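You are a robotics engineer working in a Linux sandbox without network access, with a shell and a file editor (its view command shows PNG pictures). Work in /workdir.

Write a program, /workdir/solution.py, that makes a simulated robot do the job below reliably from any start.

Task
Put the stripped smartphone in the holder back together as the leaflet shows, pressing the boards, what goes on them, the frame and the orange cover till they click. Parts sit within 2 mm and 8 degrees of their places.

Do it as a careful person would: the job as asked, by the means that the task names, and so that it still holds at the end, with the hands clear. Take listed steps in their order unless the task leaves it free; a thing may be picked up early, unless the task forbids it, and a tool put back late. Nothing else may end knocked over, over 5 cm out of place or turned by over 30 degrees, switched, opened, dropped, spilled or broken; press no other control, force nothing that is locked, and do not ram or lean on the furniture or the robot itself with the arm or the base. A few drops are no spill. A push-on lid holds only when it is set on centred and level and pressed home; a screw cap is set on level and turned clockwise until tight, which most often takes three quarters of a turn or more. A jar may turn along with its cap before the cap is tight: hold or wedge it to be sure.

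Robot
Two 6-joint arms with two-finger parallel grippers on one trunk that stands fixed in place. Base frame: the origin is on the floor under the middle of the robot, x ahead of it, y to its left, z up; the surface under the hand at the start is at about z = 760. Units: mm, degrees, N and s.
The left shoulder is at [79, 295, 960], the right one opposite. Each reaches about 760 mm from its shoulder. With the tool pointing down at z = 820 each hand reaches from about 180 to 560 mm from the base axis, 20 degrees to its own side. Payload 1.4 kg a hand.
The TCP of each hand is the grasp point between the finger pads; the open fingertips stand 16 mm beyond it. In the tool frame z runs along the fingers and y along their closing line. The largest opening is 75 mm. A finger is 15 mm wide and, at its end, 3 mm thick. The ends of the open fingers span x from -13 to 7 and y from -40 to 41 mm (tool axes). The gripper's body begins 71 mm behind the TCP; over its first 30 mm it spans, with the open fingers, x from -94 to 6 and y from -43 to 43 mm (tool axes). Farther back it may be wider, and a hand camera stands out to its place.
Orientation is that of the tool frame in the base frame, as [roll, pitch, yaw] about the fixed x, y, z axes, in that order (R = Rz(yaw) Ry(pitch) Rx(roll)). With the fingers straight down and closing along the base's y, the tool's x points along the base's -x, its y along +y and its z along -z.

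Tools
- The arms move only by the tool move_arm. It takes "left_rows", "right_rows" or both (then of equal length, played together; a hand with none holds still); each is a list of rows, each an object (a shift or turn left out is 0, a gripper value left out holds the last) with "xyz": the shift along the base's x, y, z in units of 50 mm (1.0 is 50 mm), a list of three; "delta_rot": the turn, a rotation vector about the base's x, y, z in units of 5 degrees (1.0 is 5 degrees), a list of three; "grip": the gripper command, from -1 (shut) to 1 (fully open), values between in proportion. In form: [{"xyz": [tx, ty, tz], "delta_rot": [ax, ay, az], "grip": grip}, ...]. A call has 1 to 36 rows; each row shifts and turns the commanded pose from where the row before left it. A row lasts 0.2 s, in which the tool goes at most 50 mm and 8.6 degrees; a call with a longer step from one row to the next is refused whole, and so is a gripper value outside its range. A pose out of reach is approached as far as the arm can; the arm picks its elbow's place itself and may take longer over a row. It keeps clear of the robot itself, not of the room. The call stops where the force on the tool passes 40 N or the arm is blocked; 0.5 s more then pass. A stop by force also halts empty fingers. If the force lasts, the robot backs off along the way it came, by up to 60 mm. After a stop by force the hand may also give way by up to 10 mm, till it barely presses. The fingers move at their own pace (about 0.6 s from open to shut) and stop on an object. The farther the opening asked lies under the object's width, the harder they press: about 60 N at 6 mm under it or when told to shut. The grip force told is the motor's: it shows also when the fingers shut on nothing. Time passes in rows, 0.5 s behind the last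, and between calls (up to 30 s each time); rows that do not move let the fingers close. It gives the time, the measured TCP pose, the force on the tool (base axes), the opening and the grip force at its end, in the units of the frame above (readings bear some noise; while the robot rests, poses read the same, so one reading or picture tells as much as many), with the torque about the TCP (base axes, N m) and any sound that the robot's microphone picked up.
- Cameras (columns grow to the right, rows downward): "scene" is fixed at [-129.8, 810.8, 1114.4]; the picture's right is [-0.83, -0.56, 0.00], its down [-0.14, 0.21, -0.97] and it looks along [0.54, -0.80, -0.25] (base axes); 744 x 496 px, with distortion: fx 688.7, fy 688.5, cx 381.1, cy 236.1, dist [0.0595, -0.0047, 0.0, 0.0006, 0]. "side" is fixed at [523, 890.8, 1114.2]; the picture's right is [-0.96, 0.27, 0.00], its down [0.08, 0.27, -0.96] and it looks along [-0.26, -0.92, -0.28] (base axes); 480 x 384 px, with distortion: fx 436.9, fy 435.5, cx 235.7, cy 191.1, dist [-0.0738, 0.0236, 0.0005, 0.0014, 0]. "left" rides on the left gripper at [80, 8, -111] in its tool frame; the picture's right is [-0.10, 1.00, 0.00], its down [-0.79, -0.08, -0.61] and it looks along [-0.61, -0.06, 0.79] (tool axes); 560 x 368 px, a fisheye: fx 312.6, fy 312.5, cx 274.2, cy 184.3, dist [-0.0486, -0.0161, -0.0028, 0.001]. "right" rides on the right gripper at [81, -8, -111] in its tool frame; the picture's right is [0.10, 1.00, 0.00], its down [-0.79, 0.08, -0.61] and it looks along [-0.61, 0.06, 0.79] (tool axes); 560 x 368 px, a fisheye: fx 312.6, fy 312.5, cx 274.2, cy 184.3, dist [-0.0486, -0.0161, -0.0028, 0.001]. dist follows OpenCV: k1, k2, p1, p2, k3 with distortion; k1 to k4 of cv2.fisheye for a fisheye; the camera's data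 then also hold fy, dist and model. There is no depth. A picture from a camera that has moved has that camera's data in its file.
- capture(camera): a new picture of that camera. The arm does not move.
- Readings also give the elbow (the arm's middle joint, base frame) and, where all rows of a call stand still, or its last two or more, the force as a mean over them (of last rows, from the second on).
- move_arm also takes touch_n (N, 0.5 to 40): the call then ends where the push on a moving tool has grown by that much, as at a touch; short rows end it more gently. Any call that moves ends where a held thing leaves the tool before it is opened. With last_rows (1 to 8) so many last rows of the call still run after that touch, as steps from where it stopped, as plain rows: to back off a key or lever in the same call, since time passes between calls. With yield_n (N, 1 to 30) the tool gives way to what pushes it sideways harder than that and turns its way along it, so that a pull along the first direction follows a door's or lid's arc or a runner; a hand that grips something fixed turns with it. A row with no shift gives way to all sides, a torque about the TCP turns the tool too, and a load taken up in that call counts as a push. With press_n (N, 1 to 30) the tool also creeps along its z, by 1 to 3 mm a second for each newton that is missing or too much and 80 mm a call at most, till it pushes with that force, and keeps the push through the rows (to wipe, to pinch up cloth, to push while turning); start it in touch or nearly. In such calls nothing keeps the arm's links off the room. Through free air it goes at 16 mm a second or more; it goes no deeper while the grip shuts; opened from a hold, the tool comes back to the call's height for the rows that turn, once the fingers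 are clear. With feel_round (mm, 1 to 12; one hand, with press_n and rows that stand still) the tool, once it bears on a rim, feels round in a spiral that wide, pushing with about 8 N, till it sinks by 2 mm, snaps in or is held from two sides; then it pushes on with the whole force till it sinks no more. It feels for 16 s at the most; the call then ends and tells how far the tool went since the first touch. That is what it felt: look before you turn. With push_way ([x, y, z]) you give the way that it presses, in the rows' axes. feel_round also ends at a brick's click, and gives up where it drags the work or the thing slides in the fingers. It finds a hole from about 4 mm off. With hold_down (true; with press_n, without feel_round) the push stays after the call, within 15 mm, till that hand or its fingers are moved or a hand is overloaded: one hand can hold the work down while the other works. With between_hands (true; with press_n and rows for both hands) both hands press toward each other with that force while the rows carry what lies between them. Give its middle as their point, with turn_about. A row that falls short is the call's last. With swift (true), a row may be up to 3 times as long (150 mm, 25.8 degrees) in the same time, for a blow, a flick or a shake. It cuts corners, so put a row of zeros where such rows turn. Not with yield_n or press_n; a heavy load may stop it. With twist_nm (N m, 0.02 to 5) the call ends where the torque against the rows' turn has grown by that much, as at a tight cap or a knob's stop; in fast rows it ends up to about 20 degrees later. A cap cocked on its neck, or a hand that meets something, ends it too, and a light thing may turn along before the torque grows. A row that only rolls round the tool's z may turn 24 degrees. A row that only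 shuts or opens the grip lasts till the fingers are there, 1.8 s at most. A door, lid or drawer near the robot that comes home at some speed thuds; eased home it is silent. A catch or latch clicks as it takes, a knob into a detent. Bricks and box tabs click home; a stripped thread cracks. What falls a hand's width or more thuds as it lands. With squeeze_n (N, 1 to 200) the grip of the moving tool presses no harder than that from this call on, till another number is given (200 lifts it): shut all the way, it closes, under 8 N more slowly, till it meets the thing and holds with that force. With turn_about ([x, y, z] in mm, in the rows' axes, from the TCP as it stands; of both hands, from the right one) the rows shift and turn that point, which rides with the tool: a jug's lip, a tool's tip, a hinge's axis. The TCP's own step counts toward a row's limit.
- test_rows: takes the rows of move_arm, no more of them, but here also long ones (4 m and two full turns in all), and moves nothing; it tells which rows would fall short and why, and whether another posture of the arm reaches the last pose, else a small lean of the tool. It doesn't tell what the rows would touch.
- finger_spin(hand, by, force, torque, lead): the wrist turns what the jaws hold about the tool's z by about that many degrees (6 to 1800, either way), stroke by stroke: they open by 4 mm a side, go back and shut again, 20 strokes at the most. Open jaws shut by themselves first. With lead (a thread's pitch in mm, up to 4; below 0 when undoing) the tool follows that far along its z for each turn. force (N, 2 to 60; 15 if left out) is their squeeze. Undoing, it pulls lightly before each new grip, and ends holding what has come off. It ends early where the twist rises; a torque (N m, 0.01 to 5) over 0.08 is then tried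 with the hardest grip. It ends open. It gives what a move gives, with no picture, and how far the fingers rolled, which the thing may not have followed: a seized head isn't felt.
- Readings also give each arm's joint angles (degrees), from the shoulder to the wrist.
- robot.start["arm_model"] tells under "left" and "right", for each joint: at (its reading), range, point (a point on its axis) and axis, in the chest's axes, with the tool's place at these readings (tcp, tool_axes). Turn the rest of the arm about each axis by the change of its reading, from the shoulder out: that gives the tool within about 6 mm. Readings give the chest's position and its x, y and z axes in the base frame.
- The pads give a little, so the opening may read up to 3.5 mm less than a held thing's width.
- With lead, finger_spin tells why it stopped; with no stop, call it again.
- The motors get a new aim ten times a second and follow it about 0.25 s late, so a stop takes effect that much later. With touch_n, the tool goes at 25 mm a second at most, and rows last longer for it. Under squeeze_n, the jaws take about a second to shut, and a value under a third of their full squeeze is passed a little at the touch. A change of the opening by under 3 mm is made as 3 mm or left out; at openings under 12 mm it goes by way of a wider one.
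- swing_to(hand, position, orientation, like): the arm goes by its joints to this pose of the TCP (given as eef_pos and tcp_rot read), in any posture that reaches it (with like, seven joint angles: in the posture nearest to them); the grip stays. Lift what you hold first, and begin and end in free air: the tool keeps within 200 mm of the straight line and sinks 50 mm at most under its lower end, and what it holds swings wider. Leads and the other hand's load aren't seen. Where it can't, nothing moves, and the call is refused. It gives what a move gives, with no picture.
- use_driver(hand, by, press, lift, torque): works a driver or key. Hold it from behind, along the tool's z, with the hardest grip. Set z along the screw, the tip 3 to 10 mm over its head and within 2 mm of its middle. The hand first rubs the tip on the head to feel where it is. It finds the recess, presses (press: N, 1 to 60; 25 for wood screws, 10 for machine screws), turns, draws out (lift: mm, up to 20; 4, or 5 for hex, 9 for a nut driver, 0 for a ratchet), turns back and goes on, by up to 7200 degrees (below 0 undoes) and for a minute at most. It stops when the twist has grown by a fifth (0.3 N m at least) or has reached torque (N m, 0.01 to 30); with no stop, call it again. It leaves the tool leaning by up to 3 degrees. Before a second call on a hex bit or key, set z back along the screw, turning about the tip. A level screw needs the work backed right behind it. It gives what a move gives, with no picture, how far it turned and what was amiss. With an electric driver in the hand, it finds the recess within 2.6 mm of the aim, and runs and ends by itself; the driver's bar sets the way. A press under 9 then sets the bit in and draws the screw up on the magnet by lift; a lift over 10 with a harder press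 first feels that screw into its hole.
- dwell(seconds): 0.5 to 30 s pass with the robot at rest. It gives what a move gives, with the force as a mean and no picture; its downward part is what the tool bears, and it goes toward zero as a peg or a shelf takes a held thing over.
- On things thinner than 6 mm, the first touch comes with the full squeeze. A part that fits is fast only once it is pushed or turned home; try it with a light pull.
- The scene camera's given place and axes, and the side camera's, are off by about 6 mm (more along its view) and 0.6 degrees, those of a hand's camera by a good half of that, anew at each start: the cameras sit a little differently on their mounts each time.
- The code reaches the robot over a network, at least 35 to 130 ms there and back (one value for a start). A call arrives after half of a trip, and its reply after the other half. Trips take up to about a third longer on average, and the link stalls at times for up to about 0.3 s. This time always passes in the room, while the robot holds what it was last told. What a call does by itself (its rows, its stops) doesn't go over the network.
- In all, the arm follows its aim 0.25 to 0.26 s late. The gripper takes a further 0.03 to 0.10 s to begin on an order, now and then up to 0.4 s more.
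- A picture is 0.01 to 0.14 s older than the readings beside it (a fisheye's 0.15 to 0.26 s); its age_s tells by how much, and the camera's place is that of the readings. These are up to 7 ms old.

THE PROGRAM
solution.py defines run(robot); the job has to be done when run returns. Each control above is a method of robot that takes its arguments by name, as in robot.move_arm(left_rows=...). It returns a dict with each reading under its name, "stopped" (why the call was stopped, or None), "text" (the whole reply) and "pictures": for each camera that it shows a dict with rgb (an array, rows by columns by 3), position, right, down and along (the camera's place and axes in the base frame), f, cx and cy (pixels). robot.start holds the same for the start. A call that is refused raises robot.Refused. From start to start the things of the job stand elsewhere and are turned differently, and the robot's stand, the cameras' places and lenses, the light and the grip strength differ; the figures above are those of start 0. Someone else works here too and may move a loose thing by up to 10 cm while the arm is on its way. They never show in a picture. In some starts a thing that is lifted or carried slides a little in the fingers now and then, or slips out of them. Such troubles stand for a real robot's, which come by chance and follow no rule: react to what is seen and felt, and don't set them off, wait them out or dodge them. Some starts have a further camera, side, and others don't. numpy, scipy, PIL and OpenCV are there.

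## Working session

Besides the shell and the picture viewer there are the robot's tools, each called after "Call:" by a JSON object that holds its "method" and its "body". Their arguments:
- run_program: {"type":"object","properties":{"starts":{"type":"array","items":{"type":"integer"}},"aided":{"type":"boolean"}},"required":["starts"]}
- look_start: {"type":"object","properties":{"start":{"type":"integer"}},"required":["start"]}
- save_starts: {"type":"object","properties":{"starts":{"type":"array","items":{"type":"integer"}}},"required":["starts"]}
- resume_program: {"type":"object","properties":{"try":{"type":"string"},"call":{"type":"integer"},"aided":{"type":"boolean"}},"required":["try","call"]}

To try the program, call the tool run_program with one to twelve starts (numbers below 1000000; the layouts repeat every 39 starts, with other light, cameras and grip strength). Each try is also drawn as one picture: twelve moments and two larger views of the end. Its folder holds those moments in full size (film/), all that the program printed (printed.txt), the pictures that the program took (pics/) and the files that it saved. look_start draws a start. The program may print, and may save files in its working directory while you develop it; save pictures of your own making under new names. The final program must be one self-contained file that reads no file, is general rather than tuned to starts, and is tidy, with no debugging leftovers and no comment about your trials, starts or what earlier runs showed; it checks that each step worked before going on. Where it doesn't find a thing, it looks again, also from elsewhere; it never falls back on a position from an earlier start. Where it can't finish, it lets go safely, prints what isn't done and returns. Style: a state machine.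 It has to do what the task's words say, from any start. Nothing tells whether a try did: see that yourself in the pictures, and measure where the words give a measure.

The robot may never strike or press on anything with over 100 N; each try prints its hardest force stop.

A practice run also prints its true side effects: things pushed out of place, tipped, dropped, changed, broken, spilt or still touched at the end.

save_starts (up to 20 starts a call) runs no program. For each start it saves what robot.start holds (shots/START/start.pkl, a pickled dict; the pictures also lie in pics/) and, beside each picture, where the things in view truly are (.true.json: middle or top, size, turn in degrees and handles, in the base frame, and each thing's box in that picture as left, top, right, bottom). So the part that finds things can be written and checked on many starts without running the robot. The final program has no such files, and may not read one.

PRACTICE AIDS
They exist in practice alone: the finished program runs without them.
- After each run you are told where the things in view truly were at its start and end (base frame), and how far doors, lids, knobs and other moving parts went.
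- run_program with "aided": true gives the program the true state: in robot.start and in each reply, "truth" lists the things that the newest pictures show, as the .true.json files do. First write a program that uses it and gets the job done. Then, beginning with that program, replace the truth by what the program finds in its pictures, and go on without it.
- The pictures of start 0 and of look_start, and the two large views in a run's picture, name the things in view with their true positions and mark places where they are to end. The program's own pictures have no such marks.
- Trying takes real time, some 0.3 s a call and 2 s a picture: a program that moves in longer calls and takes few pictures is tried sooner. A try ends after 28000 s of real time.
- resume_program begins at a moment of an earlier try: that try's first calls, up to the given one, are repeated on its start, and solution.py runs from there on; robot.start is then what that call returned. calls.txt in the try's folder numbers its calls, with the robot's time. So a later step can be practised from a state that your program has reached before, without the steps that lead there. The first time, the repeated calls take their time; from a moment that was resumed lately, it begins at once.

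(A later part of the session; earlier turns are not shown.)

Call:
{"method": "run_program", "body": {"starts": [4,10,1,5,17,23,9,27,28,13,8,25]}}

```text
start 4: the program ran to its end; ended at 321 s after 262 calls; force stops 0; side effects: none; picture: runs/024_start4/film.png
truly, at the start (base frame, mm): earpiece middle [239.0, -95.0, 769.0], turned 141.0 degrees; selfie camera middle [259.0, 274.0, 769.0], turned -8.0 degrees; headphone module middle [242.0, 89.0, 769.0], turned 87.0 degrees; vibration motor middle [347.0, -72.0, 769.0], turned 177.0 degrees; slim battery middle [242.0, -5.0, 769.0], turned 69.0 degrees; logic board middle [425.0, 225.0, 776.0], turned -90.0 degrees; charging board middle [440.0, -45.0, 776.0], turned -90.0 degrees; main camera middle [298.0, -102.0, 769.0], turned 30.0 degrees; wide camera middle [329.0, 406.0, 769.0], turned 25.0 degrees; shield can middle [260.0, 225.0, 775.0], turned -90.0 degrees; sim reader middle [260.0, 105.0, 775.0], turned -90.0 degrees; loudspeaker middle [332.0, 226.0, 769.0], turned -19.0 degrees; link strip middle [389.0, -254.0, 763.0], turned -16.0 degrees; connector clip middle [313.0, 15.0, 775.0], turned -90.0 degrees; mid frame middle [282.0, 339.0, 771.0], turned 14.0 degrees; rear cover middle [424.0, -132.0, 771.0], turned 8.0 degrees
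truly, at the end (base frame, mm): earpiece middle [239.0, -95.0, 769.0], turned 141.0 degrees; selfie camera middle [394.0, 150.0, 788.0], turned 90.0 degrees; headphone module middle [428.0, 148.0, 788.0], turned 89.0 degrees; vibration motor middle [347.0, -72.0, 769.0], turned 177.0 degrees; slim battery middle [242.0, -5.0, 769.0], turned 69.0 degrees; logic board middle [425.0, 225.0, 776.0], turned -90.0 degrees; charging board middle [440.0, -45.0, 776.0], turned -90.0 degrees; main camera middle [298.0, -102.0, 769.0], turned 30.0 degrees; wide camera middle [329.0, 406.0, 769.0], turned 25.0 degrees; shield can middle [260.0, 225.0, 775.0], turned -90.0 degrees; sim reader middle [260.0, 105.0, 775.0], turned -90.0 degrees; loudspeaker middle [332.0, 226.0, 769.0], turned -19.0 degrees; link strip middle [389.0, -254.0, 763.0], turned -16.0 degrees; connector clip middle [313.0, 15.0, 775.0], turned -90.0 degrees; mid frame middle [282.0, 339.0, 771.0], turned 14.0 degrees; rear cover middle [424.0, -132.0, 771.0], turned 8.0 degrees
Not done: earpiece, vibration motor, charging board, logic board, sim reader, shield can, wide camera, main camera, loudspeaker, battery, link strip, connector clip, mid frame, rear cover

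start 10: the program ran to its end; ended at 300 s after 211 calls; force stops 0; side effects: none; picture: runs/024_start10/film.png
truly, at the start (base frame, mm): earpiece middle [468.0, 273.0, 769.0], turned -139.0 degrees; selfie camera middle [352.0, 0.0, 769.0], turned 159.0 degrees; headphone module middle [402.0, 139.0, 769.0], turned -16.0 degrees; vibration motor middle [309.0, 100.0, 769.0], turned 55.0 degrees; slim battery middle [285.0, -214.0, 769.0], turned -70.0 degrees; logic board middle [475.0, 125.0, 776.0], turned -90.0 degrees; charging board middle [490.0, -145.0, 776.0], turned -90.0 degrees; main camera middle [276.0, 123.0, 769.0], turned 68.0 degrees; wide camera middle [461.0, 168.0, 769.0], turned 142.0 degrees; shield can middle [310.0, 125.0, 775.0], turned -90.0 degrees; sim reader middle [310.0, 5.0, 775.0], turned -90.0 degrees; loudspeaker middle [518.0, 118.0, 769.0], turned -83.0 degrees; link strip middle [380.0, -283.0, 769.0], turned -86.0 degrees; connector clip middle [363.0, -85.0, 775.0], turned -90.0 degrees; mid frame middle [352.0, 263.0, 771.0], turned 158.0 degrees; rear cover middle [450.0, -255.0, 771.0], turned -90.0 degrees
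truly, at the end (base frame, mm): earpiece middle [460.0, 51.0, 788.0], turned -90.0 degrees; selfie camera middle [352.0, 0.0, 769.0], turned 159.0 degrees; headphone module middle [402.0, 139.0, 769.0], turned -16.0 degrees; vibration motor middle [477.0, -65.0, 788.0], turned -78.0 degrees; slim battery middle [285.0, -214.0, 769.0], turned -70.0 degrees; logic board middle [475.0, 125.0, 776.0], turned -90.0 degrees; charging board middle [490.0, -145.0, 776.0], turned -90.0 degrees; main camera middle [276.0, 123.0, 769.0], turned 68.0 degrees; wide camera middle [461.0, 168.0, 769.0], turned 142.0 degrees; shield can middle [310.0, 125.0, 775.0], turned -91.0 degrees; sim reader middle [310.0, 5.0, 775.0], turned -90.0 degrees; loudspeaker middle [518.0, 118.0, 769.0], turned -83.0 degrees; link strip middle [380.0, -283.0, 769.0], turned -86.0 degrees; connector clip middle [363.0, -85.0, 775.0], turned -90.0 degrees; mid frame middle [352.0, 263.0, 771.0], turned 158.0 degrees; rear cover middle [450.0, -255.0, 771.0], turned -90.0 degrees
Not done: headphone module, selfie camera, charging board, logic board, sim reader, shield can, wide camera, main camera, loudspeaker, battery, link strip, connector clip, mid frame, rear cover

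start 1: the program ran to its end; ended at 360 s after 293 calls; force stops 0; side effects: none; picture: runs/024_start1/film.png
truly, at the start (base frame, mm): earpiece middle [578.0, 23.0, 769.0], turned 29.0 degrees; selfie camera middle [580.0, 136.0, 769.0], turned -137.0 degrees; headphone module middle [416.0, -3.0, 769.0], turned -114.0 degrees; vibration motor middle [326.0, 218.0, 769.0], turned -169.0 degrees; slim battery middle [347.0, -63.0, 769.0], turned -174.0 degrees; logic board middle [525.0, 225.0, 776.0], turned -90.0 degrees; charging board middle [540.0, -45.0, 776.0], turned -90.0 degrees; main camera middle [365.0, 255.0, 769.0], turned 62.0 degrees; wide camera middle [432.0, 260.0, 769.0], turned 174.0 degrees; shield can middle [360.0, 225.0, 775.0], turned -90.0 degrees; sim reader middle [360.0, 105.0, 775.0], turned -90.0 degrees; loudspeaker middle [569.0, -141.0, 769.0], turned 120.0 degrees; link strip middle [407.0, -88.0, 769.0], turned 84.0 degrees; connector clip middle [413.0, 15.0, 775.0], turned -90.0 degrees; mid frame middle [516.0, 355.0, 771.0], turned -56.0 degrees; rear cover middle [481.0, -211.0, 771.0], turned 93.0 degrees
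truly, at the end (base frame, mm): earpiece middle [510.0, 152.0, 788.0], turned 90.0 degrees; selfie camera middle [580.0, 136.0, 769.0], turned -137.0 degrees; headphone module middle [527.0, 148.0, 788.0], turned 90.0 degrees; vibration motor middle [326.0, 218.0, 769.0], turned -169.0 degrees; slim battery middle [347.0, -63.0, 769.0], turned -174.0 degrees; logic board middle [525.0, 225.0, 776.0], turned -90.0 degrees; charging board middle [540.0, -45.0, 776.0], turned -90.0 degrees; main camera middle [365.0, 255.0, 769.0], turned 62.0 degrees; wide camera middle [432.0, 260.0, 769.0], turned 174.0 degrees; shield can middle [360.0, 225.0, 775.0], turned -90.0 degrees; sim reader middle [360.0, 105.0, 775.0], turned -90.0 degrees; loudspeaker middle [569.0, -141.0, 769.0], turned 120.0 degrees; link strip middle [407.0, -88.0, 769.0], turned 84.0 degrees; connector clip middle [412.0, 10.0, 770.0], turned -20.0 degrees; mid frame middle [516.0, 355.0, 771.0], turned -56.0 degrees; rear cover middle [481.0, -211.0, 771.0], turned 93.0 degrees
Not done: selfie camera, vibration motor, charging board, logic board, sim reader, shield can, wide camera, main camera, loudspeaker, battery, link strip, connector clip, mid frame, rear cover

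start 5: the program ran to its end; ended at 317 s after 250 calls; force stops 0; side effects: none; picture: runs/024_start5/film.png
truly, at the start (base frame, mm): earpiece middle [399.0, 136.0, 769.0], turned -82.0 degrees; selfie camera middle [390.0, 23.0, 769.0], turned -38.0 degrees; headphone module middle [591.0, 99.0, 769.0], turned 37.0 degrees; vibration motor middle [483.0, 110.0, 769.0], turned 39.0 degrees; slim battery middle [401.0, -228.0, 769.0], turned 119.0 degrees; logic board middle [575.0, 125.0, 776.0], turned -90.0 degrees; charging board middle [590.0, -145.0, 776.0], turned -90.0 degrees; main camera middle [448.0, 114.0, 769.0], turned -175.0 degrees; wide camera middle [502.0, -1.0, 769.0], turned 92.0 degrees; shield can middle [410.0, 125.0, 775.0], turned -90.0 degrees; sim reader middle [410.0, 5.0, 775.0], turned -90.0 degrees; loudspeaker middle [358.0, -138.0, 763.0], turned -28.0 degrees; link strip middle [431.0, -132.0, 769.0], turned 14.0 degrees; connector clip middle [463.0, -85.0, 775.0], turned -90.0 degrees; mid frame middle [513.0, 207.0, 771.0], turned -158.0 degrees; rear cover middle [537.0, -261.0, 771.0], turned -112.0 degrees
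truly, at the end (base frame, mm): earpiece middle [399.0, 136.0, 769.0], turned -82.0 degrees; selfie camera middle [543.0, 50.0, 788.0], turned -180.0 degrees; headphone module middle [591.0, 99.0, 769.0], turned 37.0 degrees; vibration motor middle [578.0, -65.0, 788.0], turned -16.0 degrees; slim battery middle [401.0, -228.0, 769.0], turned 119.0 degrees; logic board middle [575.0, 125.0, 776.0], turned -90.0 degrees; charging board middle [590.0, -145.0, 776.0], turned -90.0 degrees; main camera middle [448.0, 114.0, 769.0], turned -175.0 degrees; wide camera middle [502.0, -1.0, 769.0], turned 92.0 degrees; shield can middle [410.0, 125.0, 775.0], turned -90.0 degrees; sim reader middle [410.0, 5.0, 775.0], turned -90.0 degrees; loudspeaker middle [358.0, -138.0, 763.0], turned -28.0 degrees; link strip middle [431.0, -132.0, 769.0], turned 14.0 degrees; connector clip middle [463.0, -85.0, 775.0], turned -90.0 degrees; mid frame middle [513.0, 207.0, 771.0], turned -158.0 degrees; rear cover middle [537.0, -261.0, 771.0], turned -112.0 degrees
Not done: headphone module, earpiece, charging board, logic board, sim reader, shield can, wide camera, main camera, loudspeaker, battery, link strip, connector clip, mid frame, rear cover

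start 17: the program ran to its end; ended at 324 s after 276 calls; force stops 0; side effects: none; picture: runs/024_start17/film.png
truly, at the start (base frame, mm): earpiece middle [279.0, 325.0, 769.0], turned -24.0 degrees; selfie camera middle [284.0, 192.0, 769.0], turned -157.0 degrees; headphone module middle [235.0, 169.0, 769.0], turned 179.0 degrees; vibration motor middle [257.0, 232.0, 769.0], turned 82.0 degrees; slim battery middle [322.0, -146.0, 769.0], turned 95.0 degrees; logic board middle [425.0, 175.0, 776.0], turned -90.0 degrees; charging board middle [440.0, -95.0, 776.0], turned -90.0 degrees; main camera middle [347.0, 316.0, 769.0], turned 139.0 degrees; wide camera middle [226.0, -11.0, 769.0], turned 71.0 degrees; shield can middle [260.0, 175.0, 775.0], turned -90.0 degrees; sim reader middle [260.0, 55.0, 775.0], turned -90.0 degrees; loudspeaker middle [455.0, 163.0, 769.0], turned -90.0 degrees; link strip middle [348.0, 156.0, 769.0], turned -96.0 degrees; connector clip middle [313.0, -35.0, 775.0], turned -90.0 degrees; mid frame middle [400.0, 285.0, 771.0], turned -90.0 degrees; rear cover middle [404.0, -269.0, 771.0], turned -42.0 degrees
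truly, at the end (base frame, mm): earpiece middle [409.0, 101.0, 788.0], turned -90.0 degrees; selfie camera middle [284.0, 192.0, 769.0], turned -157.0 degrees; headphone module middle [426.0, 98.0, 788.0], turned 91.0 degrees; vibration motor middle [257.0, 232.0, 769.0], turned 82.0 degrees; slim battery middle [322.0, -146.0, 769.0], turned 95.0 degrees; logic board middle [425.0, 175.0, 776.0], turned -90.0 degrees; charging board middle [440.0, -95.0, 776.0], turned -90.0 degrees; main camera middle [347.0, 316.0, 769.0], turned 139.0 degrees; wide camera middle [226.0, -11.0, 769.0], turned 71.0 degrees; shield can middle [260.0, 175.0, 775.0], turned -90.0 degrees; sim reader middle [260.0, 55.0, 775.0], turned -90.0 degrees; loudspeaker middle [455.0, 163.0, 769.0], turned -90.0 degrees; link strip middle [348.0, 156.0, 769.0], turned -96.0 degrees; connector clip middle [313.0, -35.0, 775.0], turned -90.0 degrees; mid frame middle [400.0, 285.0, 771.0], turned -90.0 degrees; rear cover middle [404.0, -269.0, 771.0], turned -42.0 degrees
Not done: selfie camera, vibration motor, charging board, logic board, sim reader, shield can, wide camera, main camera, loudspeaker, battery, link strip, connector clip, mid frame, rear cover

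start 23: the program ran to its end; ended at 437 s after 362 calls; force stops 0; side effects: none; picture: runs/024_start23/film.png
truly, at the start (base frame, mm): earpiece middle [530.0, -171.0, 769.0], turned 1.0 degrees; selfie camera middle [500.0, -205.0, 769.0], turned 25.0 degrees; headphone module middle [373.0, -233.0, 769.0], turned 91.0 degrees; vibration motor middle [387.0, 108.0, 769.0], turned 1.0 degrees; slim battery middle [323.0, -262.0, 769.0], turned 168.0 degrees; logic board middle [475.0, 125.0, 776.0], turned -90.0 degrees; charging board middle [490.0, -145.0, 776.0], turned -90.0 degrees; main camera middle [393.0, -25.0, 769.0], turned -133.0 degrees; wide camera middle [333.0, 96.0, 769.0], turned -4.0 degrees; shield can middle [310.0, 125.0, 775.0], turned -90.0 degrees; sim reader middle [310.0, 5.0, 775.0], turned -90.0 degrees; loudspeaker middle [302.0, 104.0, 769.0], turned 41.0 degrees; link strip middle [378.0, -140.0, 769.0], turned 44.0 degrees; connector clip middle [363.0, -85.0, 775.0], turned -90.0 degrees; mid frame middle [433.0, 257.0, 771.0], turned 14.0 degrees; rear cover middle [490.0, -290.0, 771.0], turned -172.0 degrees
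truly, at the end (base frame, mm): earpiece middle [530.0, -171.0, 769.0], turned 1.0 degrees; selfie camera middle [443.0, 49.0, 788.0], turned -91.0 degrees; headphone module middle [477.0, 48.0, 788.0], turned -90.0 degrees; vibration motor middle [387.0, 108.0, 769.0], turned 1.0 degrees; slim battery middle [323.0, -262.0, 769.0], turned 168.0 degrees; logic board middle [475.0, 125.0, 776.0], turned -90.0 degrees; charging board middle [490.0, -145.0, 776.0], turned -90.0 degrees; main camera middle [393.0, -25.0, 769.0], turned -133.0 degrees; wide camera middle [333.0, 96.0, 769.0], turned -4.0 degrees; shield can middle [310.0, 125.0, 775.0], turned -90.0 degrees; sim reader middle [310.0, 5.0, 775.0], turned -90.0 degrees; loudspeaker middle [302.0, 104.0, 769.0], turned 41.0 degrees; link strip middle [378.0, -140.0, 769.0], turned 44.0 degrees; connector clip middle [363.0, -85.0, 775.0], turned -90.0 degrees; mid frame middle [433.0, 257.0, 771.0], turned 14.0 degrees; rear cover middle [490.0, -290.0, 771.0], turned -172.0 degrees
Not done: earpiece, vibration motor, charging board, logic board, sim reader, shield can, wide camera, main camera, loudspeaker, battery, link strip, connector clip, mid frame, rear cover

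start 9: the program ran to its end; ended at 343 s after 264 calls; force stops 0; side effects: none; picture: runs/024_start9/film.png
truly, at the start (base frame, mm): earpiece middle [576.0, 38.0, 769.0], turned -174.0 degrees; selfie camera middle [518.0, -50.0, 769.0], turned 86.0 degrees; headphone module middle [565.0, 368.0, 769.0], turned 43.0 degrees; vibration motor middle [310.0, 284.0, 763.0], turned -26.0 degrees; slim battery middle [355.0, -10.0, 769.0], turned 29.0 degrees; logic board middle [525.0, 275.0, 776.0], turned -90.0 degrees; charging board middle [540.0, 5.0, 776.0], turned -90.0 degrees; main camera middle [443.0, 441.0, 769.0], turned 71.0 degrees; wide camera middle [324.0, 246.0, 769.0], turned 101.0 degrees; shield can middle [360.0, 275.0, 775.0], turned -90.0 degrees; sim reader middle [360.0, 155.0, 775.0], turned -90.0 degrees; loudspeaker middle [427.0, 29.0, 769.0], turned 16.0 degrees; link strip middle [393.0, 154.0, 769.0], turned 134.0 degrees; connector clip middle [413.0, 65.0, 775.0], turned -90.0 degrees; mid frame middle [570.0, 458.0, 769.0], turned -25.0 degrees; rear cover middle [480.0, -165.0, 771.0], turned 106.0 degrees
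truly, at the end (base frame, mm): earpiece middle [576.0, 38.0, 769.0], turned -174.0 degrees; selfie camera middle [493.0, 200.0, 788.0], turned 180.0 degrees; headphone module middle [565.0, 368.0, 769.0], turned 43.0 degrees; vibration motor middle [527.0, 85.0, 788.0], turned 68.0 degrees; slim battery middle [355.0, -10.0, 769.0], turned 29.0 degrees; logic board middle [525.0, 275.0, 776.0], turned -90.0 degrees; charging board middle [540.0, 5.0, 776.0], turned -90.0 degrees; main camera middle [443.0, 441.0, 769.0], turned 71.0 degrees; wide camera middle [324.0, 246.0, 769.0], turned 101.0 degrees; shield can middle [360.0, 275.0, 775.0], turned -90.0 degrees; sim reader middle [360.0, 155.0, 775.0], turned -90.0 degrees; loudspeaker middle [427.0, 29.0, 769.0], turned 16.0 degrees; link strip middle [393.0, 154.0, 769.0], turned 134.0 degrees; connector clip middle [413.0, 65.0, 775.0], turned -90.0 degrees; mid frame middle [570.0, 458.0, 769.0], turned -25.0 degrees; rear cover middle [480.0, -165.0, 771.0], turned 106.0 degrees
Not done: headphone module, earpiece, charging board, logic board, sim reader, shield can, wide camera, main camera, loudspeaker, battery, link strip, connector clip, mid frame, rear cover

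start 27: the program ran to its end; ended at 394 s after 313 calls; force stops 0; side effects: none; picture: runs/024_start27/film.png
truly, at the start (base frame, mm): earpiece middle [385.0, 92.0, 769.0], turned -23.0 degrees; selfie camera middle [388.0, 17.0, 769.0], turned -169.0 degrees; headphone module middle [369.0, -230.0, 769.0], turned -31.0 degrees; vibration motor middle [335.0, 54.0, 769.0], turned -19.0 degrees; slim battery middle [320.0, -145.0, 769.0], turned 28.0 degrees; logic board middle [475.0, 125.0, 776.0], turned -90.0 degrees; charging board middle [490.0, -145.0, 776.0], turned -90.0 degrees; main camera middle [508.0, 295.0, 769.0], turned 176.0 degrees; wide camera middle [400.0, -32.0, 769.0], turned 62.0 degrees; shield can middle [310.0, 125.0, 775.0], turned -90.0 degrees; sim reader middle [310.0, 5.0, 775.0], turned -90.0 degrees; loudspeaker middle [303.0, -216.0, 769.0], turned 169.0 degrees; link strip middle [282.0, -30.0, 766.0], turned -56.0 degrees; connector clip middle [363.0, -85.0, 775.0], turned -90.0 degrees; mid frame middle [356.0, 233.0, 771.0], turned 18.0 degrees; rear cover middle [527.0, -311.0, 768.0], turned -127.0 degrees
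truly, at the end (base frame, mm): earpiece middle [385.0, 92.0, 769.0], turned -23.0 degrees; selfie camera middle [388.0, 17.0, 769.0], turned -169.0 degrees; headphone module middle [369.0, -230.0, 769.0], turned -31.0 degrees; vibration motor middle [335.0, 54.0, 769.0], turned -19.0 degrees; slim battery middle [320.0, -145.0, 769.0], turned 28.0 degrees; logic board middle [460.0, 21.0, 788.0], turned -90.0 degrees; charging board middle [490.0, -145.0, 776.0], turned -90.0 degrees; main camera middle [508.0, 295.0, 769.0], turned 176.0 degrees; wide camera middle [400.0, -32.0, 769.0], turned 62.0 degrees; shield can middle [448.0, 12.0, 789.0], turned -89.0 degrees; sim reader middle [473.0, 13.0, 790.0], turned -82.0 degrees; loudspeaker middle [303.0, -216.0, 769.0], turned 169.0 degrees; link strip middle [282.0, -29.0, 766.0], turned -56.0 degrees; connector clip middle [363.0, -85.0, 775.0], turned -90.0 degrees; mid frame middle [356.0, 233.0, 771.0], turned 18.0 degrees; rear cover middle [527.0, -311.0, 768.0], turned -127.0 degrees
Not done: headphone module, selfie camera, earpiece, vibration motor, charging board, wide camera, main camera, loudspeaker, battery, link strip, connector clip, mid frame, rear cover

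start 28: the program ran to its end; ended at 451 s after 387 calls; force stops 0; side effects: none; picture: runs/024_start28/film.png
truly, at the start (base frame, mm): earpiece middle [463.0, 388.0, 769.0], turned 111.0 degrees; selfie camera middle [287.0, -125.0, 769.0], turned 155.0 degrees; headphone module middle [223.0, 280.0, 769.0], turned -97.0 degrees; vibration motor middle [274.0, 286.0, 769.0], turned -44.0 degrees; slim battery middle [245.0, 15.0, 769.0], turned 140.0 degrees; logic board middle [425.0, 225.0, 776.0], turned -90.0 degrees; charging board middle [440.0, -45.0, 776.0], turned -90.0 degrees; main camera middle [335.0, 230.0, 769.0], turned -177.0 degrees; wide camera middle [238.0, 342.0, 769.0], turned -141.0 degrees; shield can middle [260.0, 225.0, 775.0], turned -90.0 degrees; sim reader middle [260.0, 105.0, 775.0], turned -90.0 degrees; loudspeaker middle [381.0, -100.0, 769.0], turned 119.0 degrees; link strip middle [341.0, 13.0, 769.0], turned 94.0 degrees; connector clip middle [313.0, 15.0, 775.0], turned -90.0 degrees; mid frame middle [354.0, 408.0, 771.0], turned -60.0 degrees; rear cover middle [458.0, -207.0, 771.0], turned -119.0 degrees
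truly, at the end (base frame, mm): earpiece middle [463.0, 388.0, 769.0], turned 111.0 degrees; selfie camera middle [287.0, -125.0, 769.0], turned 155.0 degrees; headphone module middle [223.0, 280.0, 769.0], turned -97.0 degrees; vibration motor middle [274.0, 286.0, 769.0], turned -44.0 degrees; slim battery middle [245.0, 15.0, 769.0], turned 140.0 degrees; logic board middle [410.0, 121.0, 788.0], turned -90.0 degrees; charging board middle [440.0, -45.0, 776.0], turned -90.0 degrees; main camera middle [398.0, 131.0, 791.0], turned -92.0 degrees; wide camera middle [422.0, 131.0, 790.0], turned -93.0 degrees; shield can middle [260.0, 225.0, 775.0], turned -90.0 degrees; sim reader middle [260.0, 105.0, 775.0], turned -90.0 degrees; loudspeaker middle [381.0, -100.0, 769.0], turned 119.0 degrees; link strip middle [341.0, 13.0, 769.0], turned 94.0 degrees; connector clip middle [313.0, 15.0, 775.0], turned -90.0 degrees; mid frame middle [354.0, 408.0, 771.0], turned -60.0 degrees; rear cover middle [458.0, -207.0, 771.0], turned -119.0 degrees
Not done: headphone module, selfie camera, earpiece, vibration motor, charging board, sim reader, shield can, loudspeaker, battery, link strip, connector clip, mid frame, rear cover

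start 13: the program ran to its end; ended at 264 s after 218 calls; force stops 0; side effects: none; picture: runs/024_start13/film.png
truly, at the start (base frame, mm): earpiece middle [575.0, 230.0, 769.0], turned -55.0 degrees; selfie camera middle [371.0, 293.0, 769.0], turned 48.0 degrees; headphone module middle [323.0, -62.0, 769.0], turned 12.0 degrees; vibration motor middle [326.0, 316.0, 769.0], turned -37.0 degrees; slim battery middle [328.0, -2.0, 769.0], turned -45.0 degrees; logic board middle [525.0, 275.0, 776.0], turned -90.0 degrees; charging board middle [540.0, 5.0, 776.0], turned -90.0 degrees; main camera middle [429.0, 313.0, 769.0], turned 37.0 degrees; wide camera middle [569.0, 115.0, 769.0], turned 129.0 degrees; shield can middle [360.0, 275.0, 775.0], turned -90.0 degrees; sim reader middle [361.0, 155.0, 776.0], turned -92.0 degrees; loudspeaker middle [566.0, 255.0, 769.0], turned 178.0 degrees; link strip middle [355.0, 133.0, 770.0], turned -125.0 degrees; connector clip middle [413.0, 65.0, 775.0], turned -90.0 degrees; mid frame middle [519.0, 411.0, 771.0], turned 94.0 degrees; rear cover middle [458.0, -119.0, 771.0], turned 25.0 degrees
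truly, at the end (base frame, mm): earpiece middle [575.0, 230.0, 769.0], turned -55.0 degrees; selfie camera middle [371.0, 293.0, 769.0], turned 48.0 degrees; headphone module middle [323.0, -62.0, 769.0], turned 12.0 degrees; vibration motor middle [326.0, 316.0, 769.0], turned -37.0 degrees; slim battery middle [328.0, -2.0, 769.0], turned -45.0 degrees; logic board middle [525.0, 275.0, 776.0], turned -90.0 degrees; charging board middle [504.0, 86.0, 788.0], turned -91.0 degrees; main camera middle [429.0, 313.0, 769.0], turned 37.0 degrees; wide camera middle [569.0, 115.0, 769.0], turned 129.0 degrees; shield can middle [360.0, 275.0, 775.0], turned -90.0 degrees; sim reader middle [361.0, 155.0, 775.0], turned -89.0 degrees; loudspeaker middle [497.0, 86.0, 790.0], turned 89.0 degrees; link strip middle [356.0, 133.0, 770.0], turned -125.0 degrees; connector clip middle [413.0, 65.0, 775.0], turned -90.0 degrees; mid frame middle [519.0, 411.0, 771.0], turned 94.0 degrees; rear cover middle [458.0, -119.0, 771.0], turned 25.0 degrees
Not done: headphone module, selfie camera, earpiece, vibration motor, logic board, sim reader, shield can, wide camera, main camera, battery, link strip, connector clip, mid frame, rear cover

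start 8: the program ran to its end; ended at 384 s after 285 calls; force stops 1, the hardest at 40 N; side effects: none; picture: runs/024_start8/film.png
truly, at the start (base frame, mm): earpiece middle [406.0, 50.0, 769.0], turned -177.0 degrees; selfie camera middle [418.0, -153.0, 769.0], turned 40.0 degrees; headphone module middle [448.0, -155.0, 769.0], turned -63.0 degrees; vibration motor middle [433.0, 287.0, 769.0], turned -117.0 degrees; slim battery middle [380.0, -82.0, 769.0], turned 138.0 degrees; logic board middle [575.0, 225.0, 776.0], turned -90.0 degrees; charging board middle [590.0, -45.0, 776.0], turned -90.0 degrees; main camera middle [478.0, 315.0, 769.0], turned -17.0 degrees; wide camera middle [406.0, 302.0, 769.0], turned 130.0 degrees; shield can middle [410.0, 225.0, 775.0], turned -90.0 degrees; sim reader middle [410.0, 105.0, 775.0], turned -90.0 degrees; loudspeaker middle [463.0, 98.0, 769.0], turned 119.0 degrees; link strip middle [367.0, 45.0, 766.0], turned 103.0 degrees; connector clip middle [463.0, 15.0, 775.0], turned -90.0 degrees; mid frame middle [587.0, 392.0, 771.0], turned -90.0 degrees; rear cover middle [555.0, -215.0, 771.0], turned 86.0 degrees
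truly, at the end (base frame, mm): earpiece middle [406.0, 50.0, 769.0], turned -177.0 degrees; selfie camera middle [418.0, -153.0, 769.0], turned 40.0 degrees; headphone module middle [448.0, -155.0, 769.0], turned -63.0 degrees; vibration motor middle [433.0, 287.0, 769.0], turned -117.0 degrees; slim battery middle [380.0, -82.0, 769.0], turned 138.0 degrees; logic board middle [560.0, 120.0, 788.0], turned -91.0 degrees; charging board middle [590.0, -45.0, 776.0], turned -90.0 degrees; main camera middle [548.0, 130.0, 791.0], turned -1.0 degrees; wide camera middle [406.0, 302.0, 769.0], turned 130.0 degrees; shield can middle [410.0, 225.0, 775.0], turned -90.0 degrees; sim reader middle [573.0, 112.0, 789.0], turned -90.0 degrees; loudspeaker middle [463.0, 98.0, 769.0], turned 119.0 degrees; link strip middle [367.0, 45.0, 766.0], turned 103.0 degrees; connector clip middle [463.0, 15.0, 775.0], turned -90.0 degrees; mid frame middle [587.0, 392.0, 771.0], turned -90.0 degrees; rear cover middle [555.0, -215.0, 771.0], turned 86.0 degrees
Not done: headphone module, selfie camera, earpiece, vibration motor, charging board, shield can, wide camera, loudspeaker, battery, link strip, connector clip, mid frame, rear cover

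start 25: the program ran to its end; ended at 414 s after 327 calls; force stops 0; side effects: none; picture: runs/024_start25/film.png
truly, at the start (base frame, mm): earpiece middle [497.0, -178.0, 769.0], turned 45.0 degrees; selfie camera middle [574.0, 20.0, 769.0], turned -44.0 degrees; headphone module middle [432.0, -57.0, 769.0], turned 21.0 degrees; vibration motor middle [419.0, 152.0, 769.0], turned -41.0 degrees; slim battery middle [395.0, -150.0, 769.0], turned -90.0 degrees; logic board middle [525.0, 125.0, 776.0], turned -90.0 degrees; charging board middle [540.0, -145.0, 776.0], turned -90.0 degrees; main camera middle [377.0, -93.0, 769.0], turned 137.0 degrees; wide camera middle [321.0, -166.0, 769.0], turned -2.0 degrees; shield can middle [360.0, 125.0, 775.0], turned -90.0 degrees; sim reader middle [360.0, 5.0, 775.0], turned -90.0 degrees; loudspeaker middle [321.0, -76.0, 769.0], turned -178.0 degrees; link strip middle [379.0, 214.0, 769.0], turned 71.0 degrees; connector clip middle [413.0, -85.0, 775.0], turned -90.0 degrees; mid frame middle [466.0, 270.0, 771.0], turned -90.0 degrees; rear cover middle [463.0, -270.0, 771.0], turned -135.0 degrees
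truly, at the end (base frame, mm): earpiece middle [497.0, -178.0, 769.0], turned 45.0 degrees; selfie camera middle [574.0, 20.0, 769.0], turned -44.0 degrees; headphone module middle [392.0, 25.0, 769.0], turned 13.0 degrees; vibration motor middle [419.0, 152.0, 769.0], turned -41.0 degrees; slim battery middle [395.0, -150.0, 769.0], turned -90.0 degrees; logic board middle [507.0, 22.0, 791.0], turned -77.0 degrees; charging board middle [540.0, -145.0, 776.0], turned -90.0 degrees; main camera middle [377.0, -93.0, 769.0], turned 138.0 degrees; wide camera middle [504.0, 28.0, 793.0], turned 116.0 degrees; shield can middle [498.0, 12.0, 791.0], turned -75.0 degrees; sim reader middle [360.0, 5.0, 775.0], turned -90.0 degrees; loudspeaker middle [321.0, -76.0, 769.0], turned -178.0 degrees; link strip middle [379.0, 214.0, 769.0], turned 71.0 degrees; connector clip middle [413.0, -85.0, 775.0], turned -90.0 degrees; mid frame middle [466.0, 270.0, 771.0], turned -90.0 degrees; rear cover middle [463.0, -270.0, 771.0], turned -135.0 degrees
Not done: headphone module, selfie camera, earpiece, vibration motor, charging board, sim reader, main camera, loudspeaker, battery, link strip, connector clip, mid frame, rear cover
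```

```bash
cd /workdir; grep -h "MAT touch" runs/024_*/log.txt | sed 's/  */ /g; s/\[ /[/g' | cut -c1-170; grep -h "  depth" runs/024_*/log.txt | sed 's/  */ /g; s/\[ /[/g'
```

```text
 MAT touch: model -0.06 seen 0.36 | 5N model -0.68 seen 0.32 F [-2.8 2.6 1.7] [-0.7 1.4 3.1] at [-94.32 -93.12 0. ] lean 0
 MAT touch: model 0.5 seen 1.12 | 5N model -0.79 seen 0.74 F [-4. 2.7 1.1] [-1.7 0. 4.5] at [68.67 -68.09 -0. ] lean 38
 MAT touch: model 0.44 seen 0.45 | 5N model 0.15 seen 0.17 F [-1. 0.4 3.2] [1.7 0.4 5.1] at [7.6 283.49 -0. ] lean 0
 MAT touch: model 0.45 seen 0.49 | 5N model -0.05 seen 0.49 F [-0.1 1. 1.3] [2.2 -1.9 4.3] at [-151.44 -20.1 0. ] lean 0
 MAT touch: model 1.31 seen 1.35 | 5N model 0.81 seen 0.17 F [3.5 4.3 0.4] [1. 4.4 4.6] at [-151.75 111.73 -0. ] lean 0
 MAT touch: model 0.67 seen 0.48 | 5N model 0.38 seen 0.48 F [-3.4 -2.9 0.7] [0.1 -1.5 4.8] at [-148.9 -19.41 0.01] lean 0
 MAT touch: model 0.27 seen 0.5 | 5N model -0.53 seen 0.56 F [-2. 0.5 1.1] [2. 0.9 5.5] at [56.85 114.99 -0. ] lean 20
 MAT touch: model -0.18 seen -0.05 | 5N model -0.23 seen -0.01 F [-2.1 0.8 4.3] [0.3 0.6 4.1] at [-175.03 129.81 0. ] lean 0
 MAT touch: model -0.35 seen -0.33 | 5N model -0.4 seen -0.38 F [0.4 0.7 4.8] [-0.4 -1.4 3.8] at [-131.08 286.27 -0. ] lean 0
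 MAT touch: model 0.34 seen 0.06 | 5N model 0.21 seen -0.08 F [-1.5 0.5 4.4] [-0.5 -0.5 5.4] at [-85.32 226.56 0. ] lean 0
 MAT touch: model -0.13 seen 0.55 | 5N model -0.4 seen 0.5 F [-3.7 -0.2 3.5] [-1.7 -0.2 4.2] at [-87.51 -224.22 0. ] lean 20
 MAT touch: model -0.42 seen 0.02 | 5N model -1.49 seen -0.17 F [-2. -1.9 2.3] [-1.9 -1.2 6. ] at [39.67 -193.93 0. ] lean 10
 MAT touch: model 0.28 seen 0.54 | 5N model -0.02 seen 0.66 F [-0.3 0.7 1.6] [1.5 -3.6 4.4] at [-189.35 -157.07 0. ] lean 20
 MAT touch: model -1.04 seen -0.97 | 5N model -1.15 seen -0.95 F [-2.6 0.1 4.8] [-0.1 0.5 4.4] at [-172.08 252.66 0. ] lean 0
 MAT touch: model 0.41 seen 0.56 | 5N model 0.36 seen 0.55 F [-1.4 -1.5 1.4] [1.7 -2.2 2.1] at [-75.2 139.79 -0. ] lean 0
 MAT touch: model 0.15 seen 0.33 | 5N model 0.05 seen 0.29 F [-1. 0.5 2.6] [0.5 -1.2 3.7] at [-168.22 -1.63 0. ] lean 0
 MAT touch: model -0.13 seen -0.07 | 5N model -0.12 seen -0.06 F [-2.2 0.1 7.2] [-0.1 -0.1 4.8] at [-151.44 183.78 0. ] lean 0
 MAT touch: model 0.19 seen 0.62 | 5N model -0.21 seen 0.57 F [-1.2 2. 2.7] [0.5 -1.4 4.5] at [-111.92 -119.4 -0. ] lean 0
 MAT touch: model 0.53 seen 0.99 | 5N model -0.4 seen 0.97 F [-3.1 3.8 1.1] [-0.7 0.3 4.4] at [-170.48 33.06 -0. ] lean -15
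 MAT touch: model 1.08 seen 1.09 | 5N model -0.45 seen -0.43 F [-0.7 0.5 0.5] [0.3 3.3 3.9] at [-171.75 -19.13 -0. ] lean -30
 MAT touch: model 0.19 seen 0.71 | 5N model -0.8 seen 0.66 F [-2.1 -2. -0.2] [4.5 4.5 5.4] at [-76.35 120.89 -0. ] lean 30
 MAT touch: model 0.47 seen 0.62 | 5N model -0.25 seen -0.04 F [-2. -1.5 1.5] [0.9 -0.3 3.4] at [-64.97 289.17 -0. ] lean 0
 MAT touch: model 0.91 seen 0.86 | 5N model -0.22 seen 0.82 F [0.7 -0.5 1.9] [0.2 0.6 4.6] at [-72.01 289.36 0.01] lean -15
 MAT touch: model 0.88 seen 1.04 | 5N model -0.0 seen 0.05 F [-0.7 0.4 1.2] [2.5 1.5 4.3] at [-76.32 293.06 0.01] lean -15
 MAT touch: model 0.23 seen 0.13 | 5N model 0.07 seen 0.16 F [-0.5 1.2 1.2] [0.7 0. 4.1] at [-171.94 -102.92 0. ] lean 0
 MAT touch: model -0.22 seen -0.13 | 5N model -0.32 seen -0.21 F [-0.3 -0.7 3.4] [0.5 0.1 5.4] at [-200.15 144.82 -6. ] lean 0
 depth [1.5 -2.52 -2.63] ray [0.06 0.58 -0.81] lean 0 axis 0 bearing 90
 depth [-0.46 -1.1 -1.15] ray [0.93 -0.06 -0.36] lean 38 axis 1 bearing 0
 depth [-0.91 -0.96 -1.04] ray [-0.05 -0.75 -0.66] lean 20 axis 0 bearing -90
 depth [-1.32 -1.38 -1.49] ray [-0.07 -0.54 -0.84] lean 0 axis 0 bearing -90
 depth [-0.83 -1.02 -1.04] ray [-0.06 0.79 -0.61] lean 20 axis 0 bearing 90
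 depth [-0.5 -0.66 -0.71] ray [0.65 0.06 -0.76] lean 10 axis 1 bearing 0
 depth [2.73 -1.71 -1.79] ray [0.76 -0.05 -0.65] lean 20 axis 1 bearing 0
 depth [5.62 -0.58 -0.79] ray [0.76 -0.05 -0.65] lean 20 axis 1 bearing 0
 depth [-1.82 -1.81 -1.95] ray [0.69 -0.04 -0.72] lean 10 axis 1 bearing 0
 depth [0.26 0.19 0.14] ray [0.56 -0.07 -0.82] lean 0 axis 1 bearing 0
 depth [-0.2 -0.82 -1.02] ray [0.54 -0.07 -0.84] lean 0 axis 1 bearing 0
 depth [-2.08 -2.26 -2.38] ray [-0.08 -0.56 -0.83] lean 0 axis 0 bearing -90
 depth [-1.61 -2.07 -2.12] ray [0.86 0.07 -0.51] lean 30 axis 1 bearing 0
 depth [-0.99 -1.27 -1.36] ray [0.75 -0.04 -0.66] lean 20 axis 1 bearing 0
 depth [-1.77 -1.91 -1.97] ray [0.04 0.54 -0.84] lean 0 axis 0 bearing 90
 depth [-0.05 -0.11 -0.3 ] ray [0.06 0.53 -0.84] lean 0 axis 0 bearing 90
```

```bash
cd /workdir; for s in 4 10 1; do echo "#### $s"; dev/lg 024_start$s PICK | egrep -v "^ (spot|near|hold|held|shut|at grasp|MAT|opened|q )|== PLAN|BAY [48]" | sed 's/ model.* n / n /' | cut -c1-150; done
```

```text
#### 4
== PICK headphone module t 37.5
== INSERT headphone module t 68.2
 BAY 0N mid [0.88 -0.67 -2.06 -0.19 -0.02 0. ] corner None tips z 0.49 n 54
 depth [-2.08 -2.26 -2.38] ray [-0.08 -0.56 -0.83] lean 0 axis 0 bearing -90
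 WAY [1. 1.]
 landed 1 [-0.21 0.2 4.54] -> [-1.97 0.16 1.24] yaw -0.3
 dragged 0 [-0.93 -0.19 0.74 1.3 ]
 dragged 1 [-0.92 -0.28 1.64 2.18]
 cornered mid [-1.37 -0.99 2.24 -5.34 7.9 -0.13] corner [-1.43 -1.05 1.1 ] tips z 1.07 n 78
 level mid [-0.67 -0.64 1.85 -0.25 0.68 -0.4 ] corner None tips z 2.08 n 81
 reverse mid [-1.71 -1.16 1.84 -0.5 0.86 -0.09] corner None tips z 2.01 n 83
 WAY [1. -1.]
 landed 2 [0.01 -0.61 4.48] -> [0.37 -0.32 1.05] yaw 0.6
 dragged 1 [0.67 1.1 2.46 4.38]
 dragged 0 [-0.06 0.89 1.65 1.84]
 cornered mid [-1.02 -0.54 2.09 5.37 7.6 -0.08] corner [-1.11 -0.49 0.96] tips z 1.46 n 104
 level mid [1. -0.91 1.78 0.99 -0.34 -0.14] corner None tips z 2.08 n 107
 reverse mid [-17.01 12.82 2.58 3.78 3.66 0.19] corner None tips z 2.49 n 109
 WAY [-1. 1.]
 landed 3 [0.46 -0.37 3.18] -> [1.07 -0.78 1.41] yaw 0.3
 dragged 0 [-0.89 1.3 1.81 1.74]
 dragged 1 [-0.55 0.4 2.37 3. ]
 cornered mid [1.65 -0.63 2.31 -5.27 -7.89 -0.02] corner [1.73 -0.68 1.18] tips z 0.84 n 129
 level mid [0.92 -0.24 2.18 -0.7 -0.44 -0.25] corner None tips z 2.11 n 132
 reverse mid [30.15 -23.75 2.82 -5.58 -6.32 -1.14] corner None tips z 1.48 n 134
 offset mid [-0.69 -1.61 2.2 -0.03 0.03 -0.15] corner None tips z 2.23 n 144
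 CHK dropped 0.80 0.81 [-0.7 -1.54 2.41 0.12 -4.12 -0.06] n [149, 151]
 RUB [1. 1.] [[7.1, 2.3, -1.8]] seen [2.61 2.08 -0.43] point [0. 0. 15.9] n 157
 CHK rubbed 0.68 0.80 [0.7 0.43 0.42 2.39 -6.05 0.71] n [161, 163]
 RUB [-1. -1.] [[-2.4, -1.4, -0.2], [-8.4, -5.9, 0.3]] seen [-5.27 -3.64 0.45] point [0. 0. 15.9] n 172
 CHK rubbed 0.89 0.81 [0.25 0.1 0.12 1.82 -4.69 0.49] n [176, 178]
== PICK selfie camera t 210.3
== INSERT selfie camera t 236.2
TROUBLE the left arm doesn't reach that far None
== RECOVER selfie camera t 236.2
== LAY_DOWN selfie camera t 238.1
== PICK selfie camera t 257.7
== INSERT selfie camera t 283.6
 landed 2 [-0.07 0.03 4.17] -> [0.3 -0.33 -0.19] yaw -0.6
 dragged 0 [1.26 2.02 2.55 3.09]
 dragged 1 [-0.54 1.36 1.58 2.21]
 cornered [1. 1.] [0.69 -0.93 -0.24] yaw -0.6
== CHECK selfie camera t 310.8
 check share 0.80 like 0.72 [0.92 -0.19 0.36 -3.45 -1.66 2.48]
== FINISH None t 315.9
END t 321.1.12 setbacks {'selfie camera': 1}
#### 10
== PICK earpiece t 40.4
== INSERT earpiece t 73.0
TROUBLE the left arm doesn't reach that far None
== RECOVER earpiece t 73.0
== LAY_DOWN earpiece t 75.1
== PICK earpiece t 90.0
== INSERT earpiece t 119.0
 landed 2 [-0.14 0.37 3.01] -> [-1.21 0.74 -0.14] yaw 0.2
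 dragged 0 [1.51 5.05]
 dragged 1 [1.29 1.83 2.27 2.57]
 cornered [-1. 1.] [1.35 -0.96 -0.28] yaw 0.3
== CHECK earpiece t 144.0
 check share 0.53 like 0.67 [0.58 0.2 0.05 0.94 -0.44 0.05]
== PICK vibration motor t 149.6
== INSERT vibration motor t 189.6
TROUBLE the right arm doesn't reach that far None
== RECOVER vibration motor t 189.6
== LAY_DOWN vibration motor t 191.7
== PICK vibration motor t 209.5
TROUBLE the right arm doesn't reach that far None
== RECOVER vibration motor t 213.2
== EXAMINE vibration motor t 215.3
 examined 1.91 0.0 [-148.33 -19.35 0.01 0. -0. -10.5 ]
== PICK vibration motor t 222.0
== INSERT vibration motor t 246.7
 landed 1 [0.23 0.04 3.82] -> [-0.75 0.06 1.27] yaw -0.4
 dragged 0 [3.35]
 dragged 1 [1.11 1.85 2.4 2.52]
 cornered [-1. -1.] [0.57 -1.55 -1. ] yaw -0.1
 landed 5 [-0.5 0.31 3.07] -> [0. 1.17 -0.63] yaw 0.6
 dragged 1 [3.1]
 dragged 0 [2.16 3.24]
 cornered [-1. 1.] [0.48 1.45 -1.56] yaw 0.7
== CHECK vibration motor t 288.8
 check share 0.85 like 0.70 [-0.3 -0.23 0.2 -4.34 0.47 0.01]
== FINISH None t 295.3
END t 299.5.2 setbacks {'earpiece': 1, 'vibration motor': 2}
#### 1
== PICK headphone module t 42.1
== INSERT headphone module t 80.5
 BAY 0N mid [2.01 -0.95 1.56 -0.35 -0.22 0.08] corner None tips z 4.0 n 62
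 depth [1.5 -2.52 -2.63] ray [0.06 0.58 -0.81] lean 0 axis 0 bearing 90
 WAY [-1. 1.]
 landed 7 [-0.46 -0.4 3.41] -> [0.95 0.6 -0.71] yaw 0.6
 dragged 0 [0.57 1.09 1.62 2.7 ]
 dragged 1 [3.43]
 cornered mid [1.6 -0.36 0.2 -5.75 -7.97 0.35] corner [1.64 -0.44 -0.99] tips z 1.1 n 90
 level mid [1.17 2.02 -0.45 -0.36 -0.41 0.23] corner None tips z 1.45 n 93
 reverse mid [25.99 -14.14 3.8 -3.51 -5.98 -0.28] corner None tips z 5.08 n 95
 WAY [-1. -1.]
 landed 4 [-0.32 -0.22 3.03] -> [-1.34 -0.58 0.47] yaw -0.5
 dragged 1 [3.19]
 slid 0 [8.97] [8.97 7.07]
 WAY [1. 1.]
 landed 10 [0.14 0.54 3.78] -> [0.58 0.71 -0.08] yaw -0.4
 slid 0 [2.15 10.23] [10.23 0.23]
 offset mid [0.94 0.57 0.38 0.13 0.36 0.29] corner None tips z 2.21 n 137
 CHK dropped 0.67 0.79 [0.13 0.12 0.08 1.1 -1.91 -0.89] n [142, 144]
== PICK earpiece t 180.6
== INSERT earpiece t 218.9
 BAY 0N mid [0.87 -1.82 -0.39 -0.06 -0.48 -0.12] corner None tips z 1.68 n 178
 depth [-0.46 -1.1 -1.15] ray [0.93 -0.06 -0.36] lean 38 axis 1 bearing 0
 WAY [1. 1.]
 landed 2 [0.42 -0.69 4.23] -> [0.38 0.2 0.72] yaw -0.3
 dragged 0 [-0.36 2.92]
 dragged 1 [2.47 2.86]
 cornered mid [2.57 0.43 1.44 -7.82 4.76 0.5 ] corner [2.5 0.42 0.39] tips z 2.12 n 199
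 level mid [2.63 0.58 1.09 -0.56 0.41 0.16] corner None tips z 2.41 n 202
 reverse mid [1.58 -0.24 1.07 -0.82 0.43 -0.26] corner None tips z 2.37 n 204
 WAY [1. -1.]
 landed 3 [0.02 -0.13 3.59] -> [1.25 0.45 0.9 ] yaw 0.5
 dragged 1 [2.13 2.59 3.1 ]
 slid 0 [-0.58 6.77] [6.77 6.24]
 WAY [-1. 1.]
 landed 5 [0.46 -0.14 3.85] -> [2.43 -1.87 1.89] yaw 0.2
 dragged 0 [-2.79 -1.93 -1.56 -0.28 1.57]
 dragged 1 [-1.35 -0.27 2.36 3.21]
 cornered mid [1.83 0.82 2.37 -7.58 -5.57 0.33] corner [1.86 0.7 1.24] tips z 2.94 n 243
 level mid [1.88 2.33 1.79 -0.42 -0.44 0.18] corner None tips z 3.12 n 246
 reverse mid [12.61 -18.18 7.22 -3.75 -3.22 -1.61] corner None tips z 8.2 n 248
 offset mid [5.1 -3.81 2.05 -0.36 -1.11 0.27] corner None tips z 3.38 n 253
 CHK dropped 0.32 0.40 [2.75 -1.02 -0.68 14.16 5.94 -3.13] n [258, 260]
 RUB [-1. 1.] [[-1.5, 2.3, -0.5], [-7.5, 7.2, -1.9]] seen [-6.73 6.92 -1.46] point [0. 0. 15.9] n 267
 CHK rubbed 0.64 0.64 [0.57 0.49 0.91 1.15 -4.61 -2.16] n [271, 273]
 RUB [-1. -1.] [[-1.5, -2.0, -0.7], [-2.8, -2.1, -0.9], [-8.2, -7.0, -1.0]] seen [-5.11 -4.97 -0.21] point [0. 0. 15.9] n 286
 CHK rubbed 0.64 0.68 [0.2 0.42 -0.07 -2.49 3.53 -2.05] n [290, 292]
== FINISH None t 356.3
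END t 359.9.03 setbacks {}
```

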